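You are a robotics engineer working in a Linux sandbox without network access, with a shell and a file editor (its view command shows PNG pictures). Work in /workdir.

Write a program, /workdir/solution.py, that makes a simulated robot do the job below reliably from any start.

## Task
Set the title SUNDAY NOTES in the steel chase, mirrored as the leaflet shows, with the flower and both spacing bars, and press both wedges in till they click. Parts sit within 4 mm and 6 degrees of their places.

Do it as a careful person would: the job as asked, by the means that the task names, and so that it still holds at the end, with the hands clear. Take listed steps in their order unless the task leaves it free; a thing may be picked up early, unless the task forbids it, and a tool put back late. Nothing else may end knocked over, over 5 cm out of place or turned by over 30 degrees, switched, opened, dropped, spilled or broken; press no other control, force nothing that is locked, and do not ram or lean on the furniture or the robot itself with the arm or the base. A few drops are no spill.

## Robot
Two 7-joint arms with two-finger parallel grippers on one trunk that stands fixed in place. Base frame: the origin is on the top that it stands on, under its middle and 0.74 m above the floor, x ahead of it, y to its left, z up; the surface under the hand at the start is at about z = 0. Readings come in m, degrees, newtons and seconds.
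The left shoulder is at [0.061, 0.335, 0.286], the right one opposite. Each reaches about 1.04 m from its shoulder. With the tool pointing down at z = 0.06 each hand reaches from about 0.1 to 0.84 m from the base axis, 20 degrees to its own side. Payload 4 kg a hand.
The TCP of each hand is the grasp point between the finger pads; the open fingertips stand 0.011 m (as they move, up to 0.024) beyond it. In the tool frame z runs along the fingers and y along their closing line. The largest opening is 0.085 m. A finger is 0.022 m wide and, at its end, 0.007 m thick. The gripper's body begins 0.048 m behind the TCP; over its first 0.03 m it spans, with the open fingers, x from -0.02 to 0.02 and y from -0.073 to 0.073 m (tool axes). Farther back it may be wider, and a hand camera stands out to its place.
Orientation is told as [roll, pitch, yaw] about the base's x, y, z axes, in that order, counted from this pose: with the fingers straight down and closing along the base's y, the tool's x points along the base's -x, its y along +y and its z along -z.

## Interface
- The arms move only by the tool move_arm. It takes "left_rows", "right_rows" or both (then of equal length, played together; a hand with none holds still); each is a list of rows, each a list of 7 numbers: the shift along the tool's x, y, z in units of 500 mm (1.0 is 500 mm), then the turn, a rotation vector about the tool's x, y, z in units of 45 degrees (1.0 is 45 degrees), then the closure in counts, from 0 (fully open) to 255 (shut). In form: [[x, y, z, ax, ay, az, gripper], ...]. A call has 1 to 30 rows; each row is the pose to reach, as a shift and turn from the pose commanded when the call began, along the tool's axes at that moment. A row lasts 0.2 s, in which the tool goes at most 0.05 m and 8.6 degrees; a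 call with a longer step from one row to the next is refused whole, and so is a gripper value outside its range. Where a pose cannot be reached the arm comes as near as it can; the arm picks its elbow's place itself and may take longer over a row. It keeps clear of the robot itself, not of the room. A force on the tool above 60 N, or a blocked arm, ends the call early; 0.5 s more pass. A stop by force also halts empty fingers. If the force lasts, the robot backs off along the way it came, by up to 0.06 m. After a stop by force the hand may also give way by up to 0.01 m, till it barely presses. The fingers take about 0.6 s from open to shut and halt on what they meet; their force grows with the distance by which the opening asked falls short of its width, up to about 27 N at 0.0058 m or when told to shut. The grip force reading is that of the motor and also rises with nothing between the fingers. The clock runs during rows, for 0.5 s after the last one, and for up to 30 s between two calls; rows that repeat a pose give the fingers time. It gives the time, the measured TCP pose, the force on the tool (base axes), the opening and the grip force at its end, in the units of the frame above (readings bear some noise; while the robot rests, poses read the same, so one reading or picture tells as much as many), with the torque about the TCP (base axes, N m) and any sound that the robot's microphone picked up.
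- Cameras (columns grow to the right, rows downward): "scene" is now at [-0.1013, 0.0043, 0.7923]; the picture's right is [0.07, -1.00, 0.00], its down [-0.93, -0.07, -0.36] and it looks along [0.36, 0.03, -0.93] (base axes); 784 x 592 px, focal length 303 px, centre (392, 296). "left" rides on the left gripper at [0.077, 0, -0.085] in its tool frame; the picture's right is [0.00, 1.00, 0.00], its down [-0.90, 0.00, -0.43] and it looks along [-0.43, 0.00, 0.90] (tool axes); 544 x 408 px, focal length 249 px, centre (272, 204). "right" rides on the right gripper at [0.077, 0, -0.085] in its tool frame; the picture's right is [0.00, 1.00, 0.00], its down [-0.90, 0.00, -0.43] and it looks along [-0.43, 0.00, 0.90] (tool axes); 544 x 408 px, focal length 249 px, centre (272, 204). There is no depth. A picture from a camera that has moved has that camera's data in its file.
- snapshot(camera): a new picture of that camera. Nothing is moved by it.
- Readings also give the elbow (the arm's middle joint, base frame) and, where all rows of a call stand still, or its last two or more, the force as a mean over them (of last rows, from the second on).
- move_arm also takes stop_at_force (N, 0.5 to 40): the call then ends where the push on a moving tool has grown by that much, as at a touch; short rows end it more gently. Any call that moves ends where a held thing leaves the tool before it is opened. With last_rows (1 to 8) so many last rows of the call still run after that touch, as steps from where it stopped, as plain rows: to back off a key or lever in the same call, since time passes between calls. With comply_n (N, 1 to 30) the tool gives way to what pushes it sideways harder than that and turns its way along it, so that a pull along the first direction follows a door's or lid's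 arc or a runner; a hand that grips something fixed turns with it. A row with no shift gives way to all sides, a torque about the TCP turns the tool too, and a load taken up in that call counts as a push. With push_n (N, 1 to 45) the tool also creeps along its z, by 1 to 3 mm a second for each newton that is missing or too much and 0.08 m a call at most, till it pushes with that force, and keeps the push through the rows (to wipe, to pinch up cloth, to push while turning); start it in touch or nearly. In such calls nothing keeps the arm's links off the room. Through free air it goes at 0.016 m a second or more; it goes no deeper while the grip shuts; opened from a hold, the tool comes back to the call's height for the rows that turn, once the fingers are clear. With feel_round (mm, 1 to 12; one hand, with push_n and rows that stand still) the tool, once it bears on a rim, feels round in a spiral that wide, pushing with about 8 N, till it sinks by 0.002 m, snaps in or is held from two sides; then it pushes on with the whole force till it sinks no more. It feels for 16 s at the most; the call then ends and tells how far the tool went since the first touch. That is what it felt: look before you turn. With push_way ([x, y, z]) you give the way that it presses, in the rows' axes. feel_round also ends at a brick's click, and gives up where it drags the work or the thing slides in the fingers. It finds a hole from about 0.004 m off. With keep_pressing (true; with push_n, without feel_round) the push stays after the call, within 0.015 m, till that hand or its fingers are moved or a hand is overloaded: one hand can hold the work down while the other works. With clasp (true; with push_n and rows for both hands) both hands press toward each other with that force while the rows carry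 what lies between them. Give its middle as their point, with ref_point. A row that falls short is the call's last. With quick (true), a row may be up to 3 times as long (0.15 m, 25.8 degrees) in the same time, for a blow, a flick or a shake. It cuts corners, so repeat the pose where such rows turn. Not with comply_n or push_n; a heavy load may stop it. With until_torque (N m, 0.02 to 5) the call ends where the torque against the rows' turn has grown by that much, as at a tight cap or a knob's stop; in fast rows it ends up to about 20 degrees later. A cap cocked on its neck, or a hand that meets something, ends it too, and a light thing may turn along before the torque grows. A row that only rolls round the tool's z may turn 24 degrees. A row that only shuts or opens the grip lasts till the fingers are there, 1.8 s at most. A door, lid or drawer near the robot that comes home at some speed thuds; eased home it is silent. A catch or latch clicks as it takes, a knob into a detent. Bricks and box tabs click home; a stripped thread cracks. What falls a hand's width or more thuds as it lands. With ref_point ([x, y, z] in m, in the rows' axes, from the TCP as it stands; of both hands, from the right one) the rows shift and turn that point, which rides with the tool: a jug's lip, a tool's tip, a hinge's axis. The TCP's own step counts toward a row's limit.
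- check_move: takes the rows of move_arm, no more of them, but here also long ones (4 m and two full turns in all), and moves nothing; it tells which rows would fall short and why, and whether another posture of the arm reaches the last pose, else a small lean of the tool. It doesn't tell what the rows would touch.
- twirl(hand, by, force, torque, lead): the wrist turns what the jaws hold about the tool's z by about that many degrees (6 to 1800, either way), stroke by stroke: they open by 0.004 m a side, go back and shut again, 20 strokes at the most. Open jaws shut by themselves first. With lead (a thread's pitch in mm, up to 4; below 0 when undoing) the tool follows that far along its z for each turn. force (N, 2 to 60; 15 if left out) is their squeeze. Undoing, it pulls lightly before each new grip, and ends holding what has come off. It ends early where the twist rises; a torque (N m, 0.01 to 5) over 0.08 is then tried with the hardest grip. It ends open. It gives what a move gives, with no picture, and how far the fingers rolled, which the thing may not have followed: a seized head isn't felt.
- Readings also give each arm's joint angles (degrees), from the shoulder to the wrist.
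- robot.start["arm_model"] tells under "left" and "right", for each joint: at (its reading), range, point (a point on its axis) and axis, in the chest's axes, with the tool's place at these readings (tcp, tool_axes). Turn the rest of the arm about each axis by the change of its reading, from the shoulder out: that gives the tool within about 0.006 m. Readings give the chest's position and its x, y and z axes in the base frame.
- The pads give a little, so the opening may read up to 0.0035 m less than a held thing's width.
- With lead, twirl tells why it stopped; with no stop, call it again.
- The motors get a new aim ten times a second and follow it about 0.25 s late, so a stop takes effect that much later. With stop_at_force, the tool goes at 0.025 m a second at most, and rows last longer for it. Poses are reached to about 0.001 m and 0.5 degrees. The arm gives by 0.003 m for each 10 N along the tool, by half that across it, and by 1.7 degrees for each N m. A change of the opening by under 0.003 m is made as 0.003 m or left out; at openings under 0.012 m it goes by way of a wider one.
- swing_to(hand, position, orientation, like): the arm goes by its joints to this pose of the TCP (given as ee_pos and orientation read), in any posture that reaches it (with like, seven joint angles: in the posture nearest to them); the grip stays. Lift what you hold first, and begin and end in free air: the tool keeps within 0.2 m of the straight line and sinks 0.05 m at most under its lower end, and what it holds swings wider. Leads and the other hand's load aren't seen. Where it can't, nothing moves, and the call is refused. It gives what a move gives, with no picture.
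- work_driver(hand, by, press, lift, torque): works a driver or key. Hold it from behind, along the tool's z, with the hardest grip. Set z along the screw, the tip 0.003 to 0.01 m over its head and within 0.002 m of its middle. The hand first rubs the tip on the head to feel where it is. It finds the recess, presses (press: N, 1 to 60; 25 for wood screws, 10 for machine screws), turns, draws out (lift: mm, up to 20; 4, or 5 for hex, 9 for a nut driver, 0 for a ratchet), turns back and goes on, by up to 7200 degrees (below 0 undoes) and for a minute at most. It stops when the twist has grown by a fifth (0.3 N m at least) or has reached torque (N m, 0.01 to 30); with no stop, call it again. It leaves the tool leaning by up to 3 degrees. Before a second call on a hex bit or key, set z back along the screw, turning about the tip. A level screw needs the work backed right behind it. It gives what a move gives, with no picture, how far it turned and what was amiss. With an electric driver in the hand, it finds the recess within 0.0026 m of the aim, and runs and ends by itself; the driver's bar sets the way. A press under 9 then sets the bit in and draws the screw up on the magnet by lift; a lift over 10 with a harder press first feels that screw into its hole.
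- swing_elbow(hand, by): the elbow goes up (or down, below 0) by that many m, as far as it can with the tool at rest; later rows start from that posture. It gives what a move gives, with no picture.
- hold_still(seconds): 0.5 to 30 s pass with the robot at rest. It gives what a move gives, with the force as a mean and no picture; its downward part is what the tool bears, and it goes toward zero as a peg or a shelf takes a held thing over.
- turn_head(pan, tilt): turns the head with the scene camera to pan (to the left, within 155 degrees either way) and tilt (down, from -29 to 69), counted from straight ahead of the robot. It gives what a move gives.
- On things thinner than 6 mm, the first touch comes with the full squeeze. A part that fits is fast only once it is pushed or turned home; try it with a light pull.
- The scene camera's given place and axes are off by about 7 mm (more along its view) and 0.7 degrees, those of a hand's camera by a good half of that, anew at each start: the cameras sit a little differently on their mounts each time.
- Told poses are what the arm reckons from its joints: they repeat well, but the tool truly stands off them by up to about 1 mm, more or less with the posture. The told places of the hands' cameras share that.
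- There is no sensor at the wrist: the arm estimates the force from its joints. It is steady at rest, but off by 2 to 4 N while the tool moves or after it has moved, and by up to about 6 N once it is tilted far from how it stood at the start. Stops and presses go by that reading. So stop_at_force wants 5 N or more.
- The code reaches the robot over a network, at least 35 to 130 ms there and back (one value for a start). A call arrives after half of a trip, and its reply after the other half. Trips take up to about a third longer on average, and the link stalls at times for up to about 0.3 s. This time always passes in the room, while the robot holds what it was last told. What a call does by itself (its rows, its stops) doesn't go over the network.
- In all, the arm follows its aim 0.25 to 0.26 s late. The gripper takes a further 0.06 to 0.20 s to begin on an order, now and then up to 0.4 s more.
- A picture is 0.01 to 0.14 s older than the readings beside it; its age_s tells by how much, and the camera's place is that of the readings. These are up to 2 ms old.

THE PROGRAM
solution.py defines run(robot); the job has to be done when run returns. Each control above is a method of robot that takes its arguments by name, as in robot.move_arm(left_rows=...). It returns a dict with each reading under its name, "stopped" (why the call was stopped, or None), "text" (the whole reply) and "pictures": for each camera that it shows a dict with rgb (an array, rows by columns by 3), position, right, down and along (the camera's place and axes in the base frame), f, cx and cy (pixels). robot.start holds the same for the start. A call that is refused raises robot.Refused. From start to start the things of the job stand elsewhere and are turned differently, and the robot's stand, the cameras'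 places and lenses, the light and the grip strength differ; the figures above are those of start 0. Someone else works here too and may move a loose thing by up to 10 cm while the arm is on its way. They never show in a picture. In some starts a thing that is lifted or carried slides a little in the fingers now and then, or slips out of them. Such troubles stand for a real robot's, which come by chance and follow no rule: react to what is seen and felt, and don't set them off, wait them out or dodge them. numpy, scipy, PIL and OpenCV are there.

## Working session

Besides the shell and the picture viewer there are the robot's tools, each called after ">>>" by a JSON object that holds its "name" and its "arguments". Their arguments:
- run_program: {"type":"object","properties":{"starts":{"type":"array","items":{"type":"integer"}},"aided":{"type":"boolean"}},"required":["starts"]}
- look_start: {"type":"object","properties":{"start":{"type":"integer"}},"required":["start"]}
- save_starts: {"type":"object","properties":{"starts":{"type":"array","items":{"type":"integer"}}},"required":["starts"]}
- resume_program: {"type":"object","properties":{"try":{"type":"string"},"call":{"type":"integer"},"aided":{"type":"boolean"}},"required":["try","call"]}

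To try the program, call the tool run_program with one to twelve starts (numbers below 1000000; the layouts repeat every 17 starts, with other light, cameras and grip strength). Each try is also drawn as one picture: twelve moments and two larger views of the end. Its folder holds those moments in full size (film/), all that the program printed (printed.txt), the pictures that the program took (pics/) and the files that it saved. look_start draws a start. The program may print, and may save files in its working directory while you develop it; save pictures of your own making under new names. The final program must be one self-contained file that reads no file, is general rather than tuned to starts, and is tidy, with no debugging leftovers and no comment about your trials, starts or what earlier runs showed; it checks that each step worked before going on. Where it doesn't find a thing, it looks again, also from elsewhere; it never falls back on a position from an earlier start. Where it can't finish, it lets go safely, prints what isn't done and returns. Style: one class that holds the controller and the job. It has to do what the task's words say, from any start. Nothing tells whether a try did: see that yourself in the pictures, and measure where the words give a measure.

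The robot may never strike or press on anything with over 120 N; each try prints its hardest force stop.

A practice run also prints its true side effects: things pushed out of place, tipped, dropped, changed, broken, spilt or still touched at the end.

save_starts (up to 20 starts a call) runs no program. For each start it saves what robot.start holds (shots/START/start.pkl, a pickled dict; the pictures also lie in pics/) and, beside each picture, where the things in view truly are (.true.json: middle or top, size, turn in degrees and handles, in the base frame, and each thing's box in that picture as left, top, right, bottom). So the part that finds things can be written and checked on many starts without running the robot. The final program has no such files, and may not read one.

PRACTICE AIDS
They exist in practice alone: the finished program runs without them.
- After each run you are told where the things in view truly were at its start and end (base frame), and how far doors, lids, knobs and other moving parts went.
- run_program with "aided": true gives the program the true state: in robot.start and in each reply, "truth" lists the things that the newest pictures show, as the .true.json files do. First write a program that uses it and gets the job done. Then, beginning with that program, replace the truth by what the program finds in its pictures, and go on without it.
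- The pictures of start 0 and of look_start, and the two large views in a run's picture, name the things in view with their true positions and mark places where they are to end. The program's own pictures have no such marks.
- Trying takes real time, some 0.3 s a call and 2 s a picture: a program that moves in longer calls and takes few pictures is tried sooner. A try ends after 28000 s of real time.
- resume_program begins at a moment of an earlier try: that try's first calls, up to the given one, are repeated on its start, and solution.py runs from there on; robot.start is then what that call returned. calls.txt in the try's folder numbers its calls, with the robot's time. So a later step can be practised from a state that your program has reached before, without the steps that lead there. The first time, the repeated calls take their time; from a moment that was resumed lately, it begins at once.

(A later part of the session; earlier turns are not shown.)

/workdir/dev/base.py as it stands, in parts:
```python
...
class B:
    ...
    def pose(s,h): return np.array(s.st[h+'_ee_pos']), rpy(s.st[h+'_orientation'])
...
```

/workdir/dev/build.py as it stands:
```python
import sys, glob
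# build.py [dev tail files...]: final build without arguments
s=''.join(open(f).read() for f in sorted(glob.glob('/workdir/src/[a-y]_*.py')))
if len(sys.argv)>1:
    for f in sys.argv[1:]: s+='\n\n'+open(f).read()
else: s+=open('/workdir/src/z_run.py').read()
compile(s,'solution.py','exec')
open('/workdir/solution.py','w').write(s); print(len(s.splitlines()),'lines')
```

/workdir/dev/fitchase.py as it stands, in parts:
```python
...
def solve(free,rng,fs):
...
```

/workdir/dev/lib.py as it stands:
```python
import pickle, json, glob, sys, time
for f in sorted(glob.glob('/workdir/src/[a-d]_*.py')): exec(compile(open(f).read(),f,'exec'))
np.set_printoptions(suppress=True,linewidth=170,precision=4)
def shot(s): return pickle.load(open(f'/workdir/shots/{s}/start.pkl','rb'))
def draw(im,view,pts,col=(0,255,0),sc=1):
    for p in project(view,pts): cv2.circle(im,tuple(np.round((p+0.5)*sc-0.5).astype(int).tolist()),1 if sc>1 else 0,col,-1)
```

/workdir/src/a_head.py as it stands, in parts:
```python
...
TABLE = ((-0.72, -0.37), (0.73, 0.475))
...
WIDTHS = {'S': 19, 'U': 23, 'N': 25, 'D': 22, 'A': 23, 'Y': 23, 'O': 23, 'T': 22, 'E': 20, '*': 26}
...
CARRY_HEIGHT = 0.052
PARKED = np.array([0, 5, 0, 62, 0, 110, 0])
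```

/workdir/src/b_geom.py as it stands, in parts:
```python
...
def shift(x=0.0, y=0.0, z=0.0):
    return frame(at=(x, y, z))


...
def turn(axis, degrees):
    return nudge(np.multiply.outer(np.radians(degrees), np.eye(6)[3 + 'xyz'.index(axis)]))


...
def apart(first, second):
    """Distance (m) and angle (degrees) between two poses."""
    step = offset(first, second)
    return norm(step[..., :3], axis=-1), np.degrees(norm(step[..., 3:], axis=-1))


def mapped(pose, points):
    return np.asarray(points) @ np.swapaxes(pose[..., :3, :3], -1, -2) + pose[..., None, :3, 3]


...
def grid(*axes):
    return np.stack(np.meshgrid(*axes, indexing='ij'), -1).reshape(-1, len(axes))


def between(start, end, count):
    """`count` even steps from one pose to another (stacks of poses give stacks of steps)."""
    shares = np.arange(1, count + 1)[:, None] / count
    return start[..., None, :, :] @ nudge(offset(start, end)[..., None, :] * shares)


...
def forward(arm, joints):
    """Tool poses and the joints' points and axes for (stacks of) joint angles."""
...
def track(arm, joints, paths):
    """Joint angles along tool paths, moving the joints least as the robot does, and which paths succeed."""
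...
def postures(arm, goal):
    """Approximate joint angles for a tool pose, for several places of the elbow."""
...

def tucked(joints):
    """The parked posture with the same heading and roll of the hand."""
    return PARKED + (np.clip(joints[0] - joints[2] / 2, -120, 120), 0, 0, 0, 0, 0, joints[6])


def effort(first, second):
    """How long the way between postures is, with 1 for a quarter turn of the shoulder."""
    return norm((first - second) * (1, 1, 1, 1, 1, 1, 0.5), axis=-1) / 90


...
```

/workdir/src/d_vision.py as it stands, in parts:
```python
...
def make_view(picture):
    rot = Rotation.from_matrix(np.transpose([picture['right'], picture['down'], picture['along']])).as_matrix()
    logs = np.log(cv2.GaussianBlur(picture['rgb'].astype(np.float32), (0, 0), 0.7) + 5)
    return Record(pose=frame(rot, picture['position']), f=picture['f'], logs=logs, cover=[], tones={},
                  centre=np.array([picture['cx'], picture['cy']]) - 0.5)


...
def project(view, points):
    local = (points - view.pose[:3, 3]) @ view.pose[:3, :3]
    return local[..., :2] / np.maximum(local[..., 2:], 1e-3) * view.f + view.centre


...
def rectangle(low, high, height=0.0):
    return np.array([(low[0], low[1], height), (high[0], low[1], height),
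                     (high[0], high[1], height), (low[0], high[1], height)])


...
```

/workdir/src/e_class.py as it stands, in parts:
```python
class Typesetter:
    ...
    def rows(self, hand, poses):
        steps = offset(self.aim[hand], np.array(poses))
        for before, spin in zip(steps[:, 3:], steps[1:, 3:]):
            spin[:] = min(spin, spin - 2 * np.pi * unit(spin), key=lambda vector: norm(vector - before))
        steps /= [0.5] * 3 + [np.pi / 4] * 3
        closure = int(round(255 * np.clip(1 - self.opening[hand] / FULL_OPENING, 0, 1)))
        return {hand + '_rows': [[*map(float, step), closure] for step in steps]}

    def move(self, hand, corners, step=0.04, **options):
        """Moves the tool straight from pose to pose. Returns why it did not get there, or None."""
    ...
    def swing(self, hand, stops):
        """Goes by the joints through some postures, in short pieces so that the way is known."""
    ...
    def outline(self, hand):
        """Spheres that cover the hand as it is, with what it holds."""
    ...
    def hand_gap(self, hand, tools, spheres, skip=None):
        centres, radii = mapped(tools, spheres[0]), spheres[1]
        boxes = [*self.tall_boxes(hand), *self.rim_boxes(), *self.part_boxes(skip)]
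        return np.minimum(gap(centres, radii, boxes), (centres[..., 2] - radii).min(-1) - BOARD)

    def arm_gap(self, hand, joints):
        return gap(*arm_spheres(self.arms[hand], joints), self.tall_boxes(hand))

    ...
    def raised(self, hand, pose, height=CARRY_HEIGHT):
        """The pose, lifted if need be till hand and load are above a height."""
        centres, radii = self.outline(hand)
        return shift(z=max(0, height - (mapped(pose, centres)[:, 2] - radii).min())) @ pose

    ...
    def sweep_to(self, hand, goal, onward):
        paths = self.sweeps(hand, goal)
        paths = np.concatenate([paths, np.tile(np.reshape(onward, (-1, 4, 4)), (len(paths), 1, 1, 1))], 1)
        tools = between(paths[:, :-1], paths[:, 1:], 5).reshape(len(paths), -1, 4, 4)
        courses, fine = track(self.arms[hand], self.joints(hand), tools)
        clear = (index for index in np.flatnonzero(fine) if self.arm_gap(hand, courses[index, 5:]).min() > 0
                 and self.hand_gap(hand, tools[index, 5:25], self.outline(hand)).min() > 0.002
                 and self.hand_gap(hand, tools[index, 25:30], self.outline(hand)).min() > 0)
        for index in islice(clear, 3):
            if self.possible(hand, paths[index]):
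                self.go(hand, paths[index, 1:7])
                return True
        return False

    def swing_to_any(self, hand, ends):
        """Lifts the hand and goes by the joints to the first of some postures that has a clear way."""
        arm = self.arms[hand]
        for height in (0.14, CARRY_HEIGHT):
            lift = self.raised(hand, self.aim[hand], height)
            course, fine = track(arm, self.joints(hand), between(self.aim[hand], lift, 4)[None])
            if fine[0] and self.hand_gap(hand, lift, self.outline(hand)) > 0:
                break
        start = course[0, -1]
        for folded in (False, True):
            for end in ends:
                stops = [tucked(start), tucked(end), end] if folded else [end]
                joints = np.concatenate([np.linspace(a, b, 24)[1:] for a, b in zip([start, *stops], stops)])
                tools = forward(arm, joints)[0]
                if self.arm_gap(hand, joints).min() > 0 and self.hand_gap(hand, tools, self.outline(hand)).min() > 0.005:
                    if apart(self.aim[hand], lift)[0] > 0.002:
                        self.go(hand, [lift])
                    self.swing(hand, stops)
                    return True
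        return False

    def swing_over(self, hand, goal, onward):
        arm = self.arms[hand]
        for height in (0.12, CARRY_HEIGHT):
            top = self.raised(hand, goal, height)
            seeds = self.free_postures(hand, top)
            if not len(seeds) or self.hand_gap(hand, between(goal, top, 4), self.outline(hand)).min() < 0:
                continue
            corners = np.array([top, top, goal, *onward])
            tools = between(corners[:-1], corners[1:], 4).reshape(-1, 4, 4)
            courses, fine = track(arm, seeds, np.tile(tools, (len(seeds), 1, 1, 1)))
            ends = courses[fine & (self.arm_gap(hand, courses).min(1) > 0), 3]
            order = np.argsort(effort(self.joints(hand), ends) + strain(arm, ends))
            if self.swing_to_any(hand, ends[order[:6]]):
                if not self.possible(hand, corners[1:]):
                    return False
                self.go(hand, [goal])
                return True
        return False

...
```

```bash
cd /workdir && python - <<'EOF'
p='src/e_class.py'; s=open(p).read()
a=s.index("    def swing_to_any("); b=s.index("    def swing_over(")
s=s[:a]+'''    def joint_way(self, hand, start, ends):
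        """Postures that lead clear of everything from one posture to one of some others, or None."""
        arm, chance = self.arms[hand], np.random.default_rng(0)

        def clear(first, second):
            joints = np.linspace(first, second, int(np.abs(first - second).max() // 3) + 3)[1:]
            return self.arm_gap(hand, joints).min() > 0 and self.way_gap(hand, forward(arm, joints)[0]) > 0.004

        for end in ends:
            if clear(start, end):
                return [end]
        trees = [[start]], [[end] for end in ends]
        for attempt in range(200 if len(ends) else 0):
            shares = chance.dirichlet((1, 1, 1), 7).T
            via = (shares * (start, ends[attempt % len(ends)], PARKED)).sum(0) + chance.normal(0, 5 + attempt / 8, 7)
            via = np.clip(via, *arm.limits.T)
            if not clear(via, via):
                continue
            links = [next((way for way in sorted(tree, key=lambda way: effort(way[-1], via))[:3]
                           if clear(way[-1], via)), None) for tree in trees]
            if all(links):
                return [*links[0][1:], via, *links[1][::-1]]
            for tree, link in zip(trees, links):
                if link:
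                    tree.append([*link, via])
        return None

    def swing_to_any(self, hand, ends):
        """Lifts the hand and goes by the joints to one of some postures. Tells if it could."""
        for height in (0.14, CARRY_HEIGHT + 0.02, CARRY_HEIGHT):
            lift = between(self.aim[hand], self.raised(hand, self.aim[hand], height), 4)
            course, fine = track(self.arms[hand], self.joints(hand), lift[None])
            if fine[0] and self.way_gap(hand, lift[1:]) > 0.004:
                break
        stops = self.joint_way(hand, course[0, -1], ends)
        if stops:
            if apart(self.aim[hand], lift[-1])[0] > 0.002:
                self.move(hand, lift[-1:])
            self.swing(hand, stops)
        return bool(stops)

'''+s[b:]
s=s.replace('''    def arm_gap(self, hand, joints):''','''    def way_gap(self, hand, tools):
        """The least room along a way for the hand as it is; a load also has to stay over the table."""
        room = self.hand_gap(hand, tools, self.outline(hand)).min()
        if self.load[hand]:
            places = (inv(self.chase) @ tools)[..., :2, 3]
            room = min(room, (places - TABLE[0]).min(), (TABLE[1] - places).min())
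        return room

    def arm_gap(self, hand, joints):''')
s=s.replace('''                 and self.hand_gap(hand, tools[index, 5:25], self.outline(hand)).min() > 0.002
                 and self.hand_gap(hand, tools[index, 25:30], self.outline(hand)).min() > 0)''','''                 and self.way_gap(hand, tools[index, 5:25]) > 0.002 and self.way_gap(hand, tools[index, 25:30]) > 0)''')
s=s.replace("if not len(seeds) or self.hand_gap(hand, between(goal, top, 4), self.outline(hand)).min() < 0:","if not len(seeds) or self.way_gap(hand, between(goal, top, 4)) < 0:")
open(p,'w').write(s)
p='src/b_geom.py'; s=open(p).read()
a=s.index("def tucked("); b=s.index("def effort(")
s=s[:a]+s[b:]
open(p,'w').write(s)
EOF
python dev/build.py dev/collect.py; python dev/mock.py 11 0 4 5 14 2 | cut -c1-400
cat > dev/glyphs.py <<'EOF'
exec(open('/workdir/dev/lib.py').read())
L=[x for r in ('011_start9','011_start12','012_start11','012_start0') for x in pickle.load(open(f'runs/{r}/log.pkl','rb'))]
RES=0.0001; NX,NY=340,400
P=grid((np.arange(NY)[::-1]-NY/2+.5)*RES,(np.arange(NX)-NX/2+.5)*RES,[0])[:,[1,0,2]].reshape(NY,NX,3)
out={}; rows=[]
for k in WIDTHS:
    ims=[]
    for x in L:
        t=x['truth']
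        if x['kind']!=k or t['tilt']!=0: continue
        v=make_view(x['pic']); v.pose=x['pose']
        T=shift(*t['centre'][:2],t['foot_top_z'][1])@turn('z',t['yaw'])
        d=v.pose[:3,3]-T[:3,3]; ang=np.degrees(np.arccos(d[2]/norm(d)))
        if ang>15 or norm(d)>0.125: continue
        px=project(v,mapped(T,P)).astype(np.float32)
        im=cv2.remap(x['pic']['rgb'].astype(np.float32),px[...,0],px[...,1],cv2.INTER_CUBIC)/np.exp(x['colour']).astype(np.float32)
        if im[100:300,80:260,1].std()<0.08: continue
        ims.append(im/np.percentile(im[60:340,90:250,1],90))
    ref=ims[0]
    for it in range(3):
        al=[];Ws=[]
        mask=np.zeros((NY,NX),np.uint8); w=WIDTHS[k]*5; mask[45:355,170-w+5:170+w-5]=1
        for im in ims:
            W=np.eye(2,3,dtype=np.float32)
            try: cc,W=cv2.findTransformECC(ref[...,1].copy(),im[...,1].copy(),W,cv2.MOTION_AFFINE if it else cv2.MOTION_EUCLIDEAN,(3,60,1e-5),mask,5)
            except cv2.error: continue
            if cc>0.85: Ws.append(np.r_[W,[[0,0,1]]]); al.append(im)
        M=np.linalg.inv(np.mean(Ws,0))
        ref=np.mean([cv2.warpAffine(im,(W@M)[:2],(NX,NY),flags=cv2.INTER_LINEAR|cv2.WARP_INVERSE_MAP,borderMode=1) for im,W in zip(al,Ws)],0)
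    print(k,len(ims),len(al)); out[k]=ref; rows.append(np.clip(ref[...,::-1]*170,0,255).astype(np.uint8))
pickle.dump(out,open('dev/glyphimg.pkl','wb'))
for r,k in zip(rows,WIDTHS):
    w=WIDTHS[k]*5; cv2.rectangle(r,(170-w,40),(170+w,360),(0,255,0),1)
cv2.imwrite('dev/m1.png',np.vstack([np.hstack(rows[:5]),np.hstack(rows[5:])]))
EOF
python dev/glyphs.py
```

```text
765 lines
CHECK mock
bar 3 24; wedge 5 53; N 8 99; S 8 151; Y 8 195; * 8 251; O 6 280; wedge 3 309; T 9 346; S 8 387; U 7 414; bar 3 442; A 2 464; D 0 464; N 8 512; left [-0.0379 -0.0015 -0.0187] [0.1899 0.0076 0.0922]
right [0.0069 0.003  0.0036] [0.0544 0.0231 0.0299]
start 11 sim 512 s, 242 calls, cpu 8 s
CHECK mock
S 4 26; * 7 60; bar 5 85; T 8 128; O 8 167; N 8 205; Y 9 245; wedge 4 274; A 9 320; bar 5 342; U 9 391; D 9 429; wedge 5 446; S 4 477; E 9 537; N 9 577; left [ 0.0042  0.015  -0.005 ] [0.0343 0.12   0.0382]
right [-0.0066 -0.0095  0.0033] [0.0462 0.0658 0.0248]
start 0 sim 577 s, 289 calls, cpu 9 s
CHECK mock
T 6 39; wedge 3 63; O 9 119; S 1 123; A 5 142; Y 9 188; bar 5 217; U 9 259; N 8 310; N 2 327; * 4 346; D 0 346; E 4 366; S 6 410; wedge 4 434; bar 5 451; left [-0.0313  0.0237 -0.0187] [0.1955 0.1481 0.1153]
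right [ 0.0126 -0.0064  0.001 ] [0.0803 0.0412 0.0078]
start 4 sim 451 s, 219 calls, cpu 8 s
CHECK mock
wedge 5 27; bar 1 31; Y 9 75; S 8 107; wedge 4 127; O 9 163; bar 5 188; U 0 188; E 0 188; N 8 227; S 0 227; * 9 279; A 8 323; D 9 361; T 8 401; N 7 430; left [-0.0215  0.0039 -0.0064] [0.144  0.0264 0.0408]
right [0.0081 0.0016 0.0038] [0.0546 0.0108 0.0271]
start 5 sim 430 s, 218 calls, cpu 8 s
S 0 8; CHECK mock
O 6 38; A 5 64; N 0 64; bar 4 79; wedge 4 93; S 9 136; D 9 183; wedge 4 198; N 9 240; E 8 280; Y 8 323; T 9 387; * 9 454; U 8 495; bar 2 507; left [-0.0235 -0.0089 -0.0102] [0.1562 0.0594 0.0656]
right [0.0031 0.0037 0.0048] [0.0214 0.0256 0.0358]
start 14 sim 507 s, 247 calls, cpu 8 s
CHECK mock
* 8 50; N 8 90; O 9 135; bar 4 163; S 9 211; Y 8 266; T 7 303; wedge 0 303; wedge 5 324; E 7 357; D 0 357; A 8 394; N 9 432; bar 0 432; U 9 473; left [ 0.0101 -0.0029 -0.0055] [0.0763 0.0214 0.0395]
right [-0.0164 -0.0072  0.0033] [0.0955 0.0419 0.0206]
start 2 sim 473 s, 234 calls, cpu 8 s
S 16 15
U 14 14
N 16 16
D 4 4
A 11 11
Y 8 8
O 9 9
T 14 14
E 8 8
* 10 10
```

View /workdir/dev/m1.png

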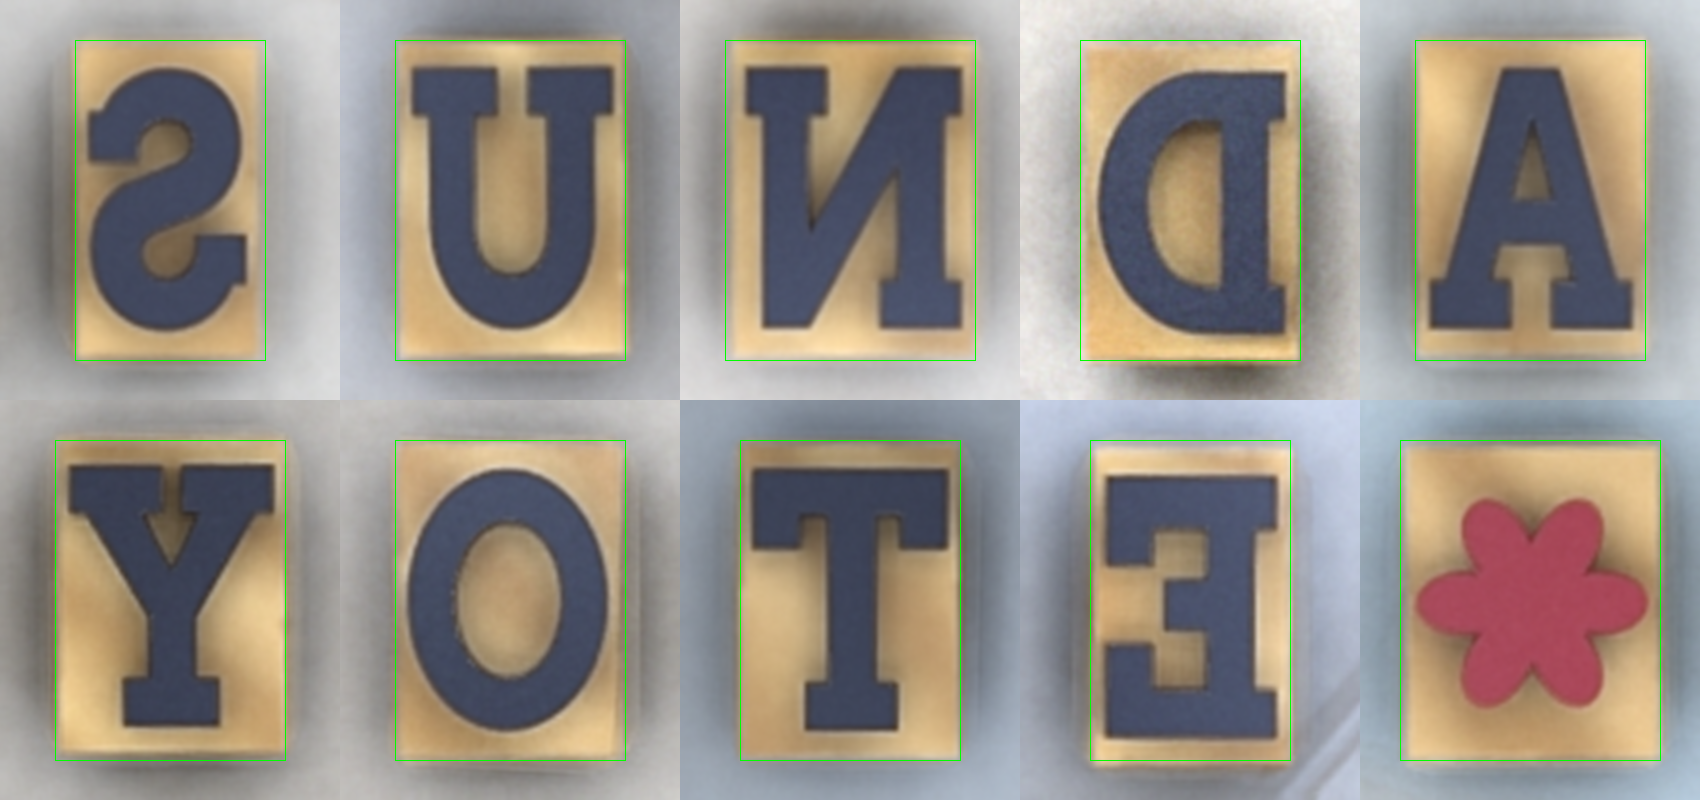

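```bash
cd /workdir && cat > dev/glyphs2.py <<'EOF'
import pickle, numpy as np, cv2, textwrap
G=pickle.load(open('dev/glyphimg.pkl','rb'))
from scipy.ndimage import shift as sh, maximum_filter, gaussian_filter
lines=[]; ims=[]
W={'S': 19, 'U': 23, 'N': 25, 'D': 22, 'A': 23, 'Y': 23, 'O': 23, 'T': 22, 'E': 20, '*': 26}
for k,im in G.items():
    im=gaussian_filter(im,(1,1,0))
    g=im[...,1] if k=='*' else im[...,0]
    dark=np.percentile(g[100:300,110:230],15); loc=gaussian_filter(maximum_filter(g,17),3)
    f=(g-dark)/np.maximum(loc-dark,0.25)
    def comp(f):
        m=(f<0.5).astype(np.uint8); w=W[k]*5-5; m[:,:170-w]=0; m[:,170+w:]=0; m[:55]=0; m[348:]=0
        n,l,st,_=cv2.connectedComponentsWithStats(m); i=1+st[1:,4].argmax(); return (l==i).astype(np.uint8),st[i]
    m,st=comp(f); cx,cy=st[0]+(st[2]-1)/2,st[1]+(st[3]-1)/2
    f=sh(f,(199.5-cy,169.5-cx),order=1,mode='nearest')
    if k in 'SO*': f=(f+f[::-1,::-1])/2
    if k in 'UAYTO*': f=(f+f[:,::-1])/2
    if k in 'DE': f=(f+f[::-1])/2
    m,st=comp(f)
    cs,h=cv2.findContours(cv2.resize(m,None,fx=3,fy=3,interpolation=cv2.INTER_NEAREST),cv2.RETR_CCOMP,cv2.CHAIN_APPROX_NONE)
    loops=[]; vis=np.clip(G[k][...,::-1]*0+f[...,None]*200,0,255).astype(np.uint8).copy()
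    for c,hh in zip(cs,h[0]):
        if cv2.contourArea(c)<2000: continue
        c=c[:,0].astype(float); a=cv2.approxPolyDP(c.astype(np.float32),9.0 if k in 'NAYTE' else 7.5,True)[:,0]
        idx=[int(np.argmin(np.linalg.norm(c-p,axis=1))) for p in a]; Ls=[]
        for i,j in zip(idx,idx[1:]+idx[:1]):
            seg=np.roll(c,-i,0)[:(j-i)%len(c)+1]; n=len(seg); seg=seg[n//6:n-n//6]
            v=cv2.fitLine(seg.astype(np.float32),cv2.DIST_L2,0,0.01,0.01)[:,0]; Ls.append((v[2:],v[:2]))
        pts=[]
        for (p,u),(q,v),o in zip(Ls[-1:]+Ls[:-1],Ls,a):
            A=np.array([[u[1],-u[0]],[v[1],-v[0]]]); b=np.array([A[0]@p,A[1]@q])
            pts.append(np.linalg.solve(A.T@A+0.01*np.eye(2),A.T@b+0.01*o))
        p=(np.array(pts)-1)/3; cv2.polylines(vis,[np.round(p).astype(np.int32)],True,(0,0,255))
        P=np.c_[p[:,0]-169.5,199.5-p[:,1]]
        area=0.5*np.sum(P[:,0]*np.roll(P[:,1],-1)-P[:,1]*np.roll(P[:,0],-1))
        if (area>0)!=(hh[3]<0): P=P[::-1]
        loops.append(' '.join('%d,%d'%tuple(np.round(q)) for q in P))
    print(k,st[2:4],[len(l.split()) for l in loops]); ims.append(vis)
    t=textwrap.wrap(' / '.join(loops),108)
    lines.append("    '%s': "%k+"\n         ".join("'%s%s'"%(x,' ' if i<len(t)-1 else '') for i,x in enumerate(t))+',')
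open('src/a_headglyphs.py','w').write("\n# Outlines of the raised signs as seen from above, in tenths of a millimetre; holes follow after a slash.\nOUTLINES = {\n"+'\n'.join(lines)+"\n}\n")
cv2.imwrite('dev/m1.png',np.vstack([np.hstack(ims[:5]),np.hstack(ims[5:])]))
EOF
python dev/glyphs2.py; cat src/a_headglyphs.py
cat > dev/t6.py <<'EOF'
exec(open('/workdir/dev/lib.py').read())
L=pickle.load(open(f'runs/012_start0/log.pkl','rb'))
ims=[]
for x in [x for x in L if x['truth']['tilt']==90 or x['kind']=='bar']+[x for x in L if x['tilt']>0][:12]:
    v=make_view(x['pic']); v.pose=x['pose']
    c=project(v,np.array(x['truth']['centre'])).astype(int); n=260 if x['kind']=='bar' else 130
    im=cv2.getRectSubPix(x['pic']['rgb'][:,:,::-1].copy(),(n,n),(float(c[0]),float(c[1])))
    ims.append(cv2.resize(np.clip(im*1.5,0,255).astype(np.uint8),(220,220),interpolation=cv2.INTER_CUBIC))
while len(ims)%8: ims.append(ims[0]*0)
cv2.imwrite('dev/m2.png',np.vstack([np.hstack(ims[i:i+8]) for i in range(0,len(ims),8)]))
EOF
python dev/t6.py
```

```text
S [160 264] [46]
U [202 264] [36]
N [217 263] [26]
D [188 264] [22, 12]
A [204 262] [23, 6]
Y [206 263] [24]
O [200 262] [22, 16]
T [198 263] [18]
E [174 264] [26]
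* [232 208] [36]

# Outlines of the raised signs as seen from above, in tenths of a millimetre; holes follow after a slash.
OUTLINES = {
    'S': '4,132 -18,130 -45,117 -68,87 -79,86 -79,77 -79,38 -74,35 -29,35 -26,62 -9,76 11,75 21,64 24,52 16,38 -45,14 '
         '-60,-2 -70,-19 -76,-42 -75,-73 -63,-102 -44,-120 -24,-129 -4,-132 18,-130 45,-117 68,-87 79,-86 79,-77 '
         '79,-38 74,-35 29,-35 26,-62 9,-76 -11,-75 -21,-64 -24,-52 -16,-38 45,-14 60,2 70,19 76,42 75,73 63,102 '
         '44,120 24,129',
    'U': '-97,132 -101,126 -101,83 -83,80 -83,-35 -77,-66 -66,-91 -48,-114 -21,-130 12,-132 36,-123 59,-104 76,-69 '
         '83,-35 83,80 101,83 101,129 92,132 18,131 14,128 15,86 17,81 32,81 35,74 35,-40 27,-63 12,-73 -5,-76 -26,-66 '
         '-35,-40 -35,74 -32,81 -17,81 -15,86 -14,128 -18,131',
    'N': '109,130 68,131 43,130 -38,-23 -44,11 -44,80 -25,83 -25,126 -30,131 -108,131 -108,83 -93,79 -91,74 -91,-131 '
         '-44,-131 21,-9 39,20 43,14 43,-78 26,-82 26,-131 108,-131 108,-84 91,-81 91,79 109,83',
    'D': '-27,124 -60,98 -76,74 -90,43 -96,-11 -83,-63 -62,-95 -41,-114 -19,-127 8,-132 90,-132 94,-128 94,-90 92,-82 '
         '81,-81 77,-77 76,15 77,79 94,83 94,128 90,132 7,132 / 12,80 23,78 29,69 29,-70 19,-82 -14,-71 -26,-60 '
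         '-37,-40 -45,-8 -42,23 -30,57 -15,70',
    'A': '-28,131 -35,108 -84,-73 -88,-80 -101,-83 -102,-127 -98,-131 -19,-131 -20,-81 -39,-79 -32,-50 -29,-47 31,-47 '
         '39,-79 20,-81 19,-131 98,-131 102,-127 101,-83 88,-80 84,-73 30,126 27,131 / -3,53 6,48 14,25 17,0 -18,-1 '
         '-13,28',
    'Y': '-103,131 -103,83 -84,80 -25,-21 -25,-80 -49,-81 -49,-131 49,-131 49,-81 25,-80 25,-21 84,79 103,82 103,131 '
         '10,132 6,126 4,86 21,74 3,34 -3,33 -22,74 -4,86 -6,126 -10,132',
    'O': '-12,131 -30,126 -53,114 -81,82 -98,35 -101,-19 -90,-63 -70,-95 -50,-115 -30,-126 -12,-131 12,-131 30,-126 '
         '53,-114 81,-82 98,-35 101,19 90,63 70,95 50,115 30,126 12,131 / -3,77 14,74 31,63 46,39 53,10 51,-25 38,-53 '
         '22,-70 3,-77 -14,-74 -31,-63 -46,-39 -53,-10 -51,25 -38,53 -22,70',
    'T': '-99,131 -97,49 -48,49 -47,80 -31,80 -26,75 -24,-81 -47,-83 -47,-132 47,-132 47,-83 24,-81 26,75 31,80 47,80 '
         '48,49 97,49 99,131',
    'E': '-85,132 -87,38 -38,38 -35,75 -33,77 5,79 14,74 14,28 -28,26 -28,-20 -25,-26 14,-27 14,-72 7,-79 -33,-77 '
         '-35,-75 -38,-38 -87,-38 -85,-132 84,-132 86,-126 86,-80 64,-78 64,78 85,80 87,132',
    '*': '-56,102 -66,94 -72,78 -65,36 -95,28 -110,18 -117,4 -114,-13 -98,-27 -65,-37 -72,-78 -66,-94 -56,-102 '
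         '-42,-105 -26,-98 0,-74 26,-98 42,-105 56,-102 66,-94 72,-78 65,-36 95,-28 110,-18 117,-4 114,13 98,27 65,37 '
         '72,78 66,94 56,102 42,105 26,98 0,74 -26,98 -42,105',
}
```

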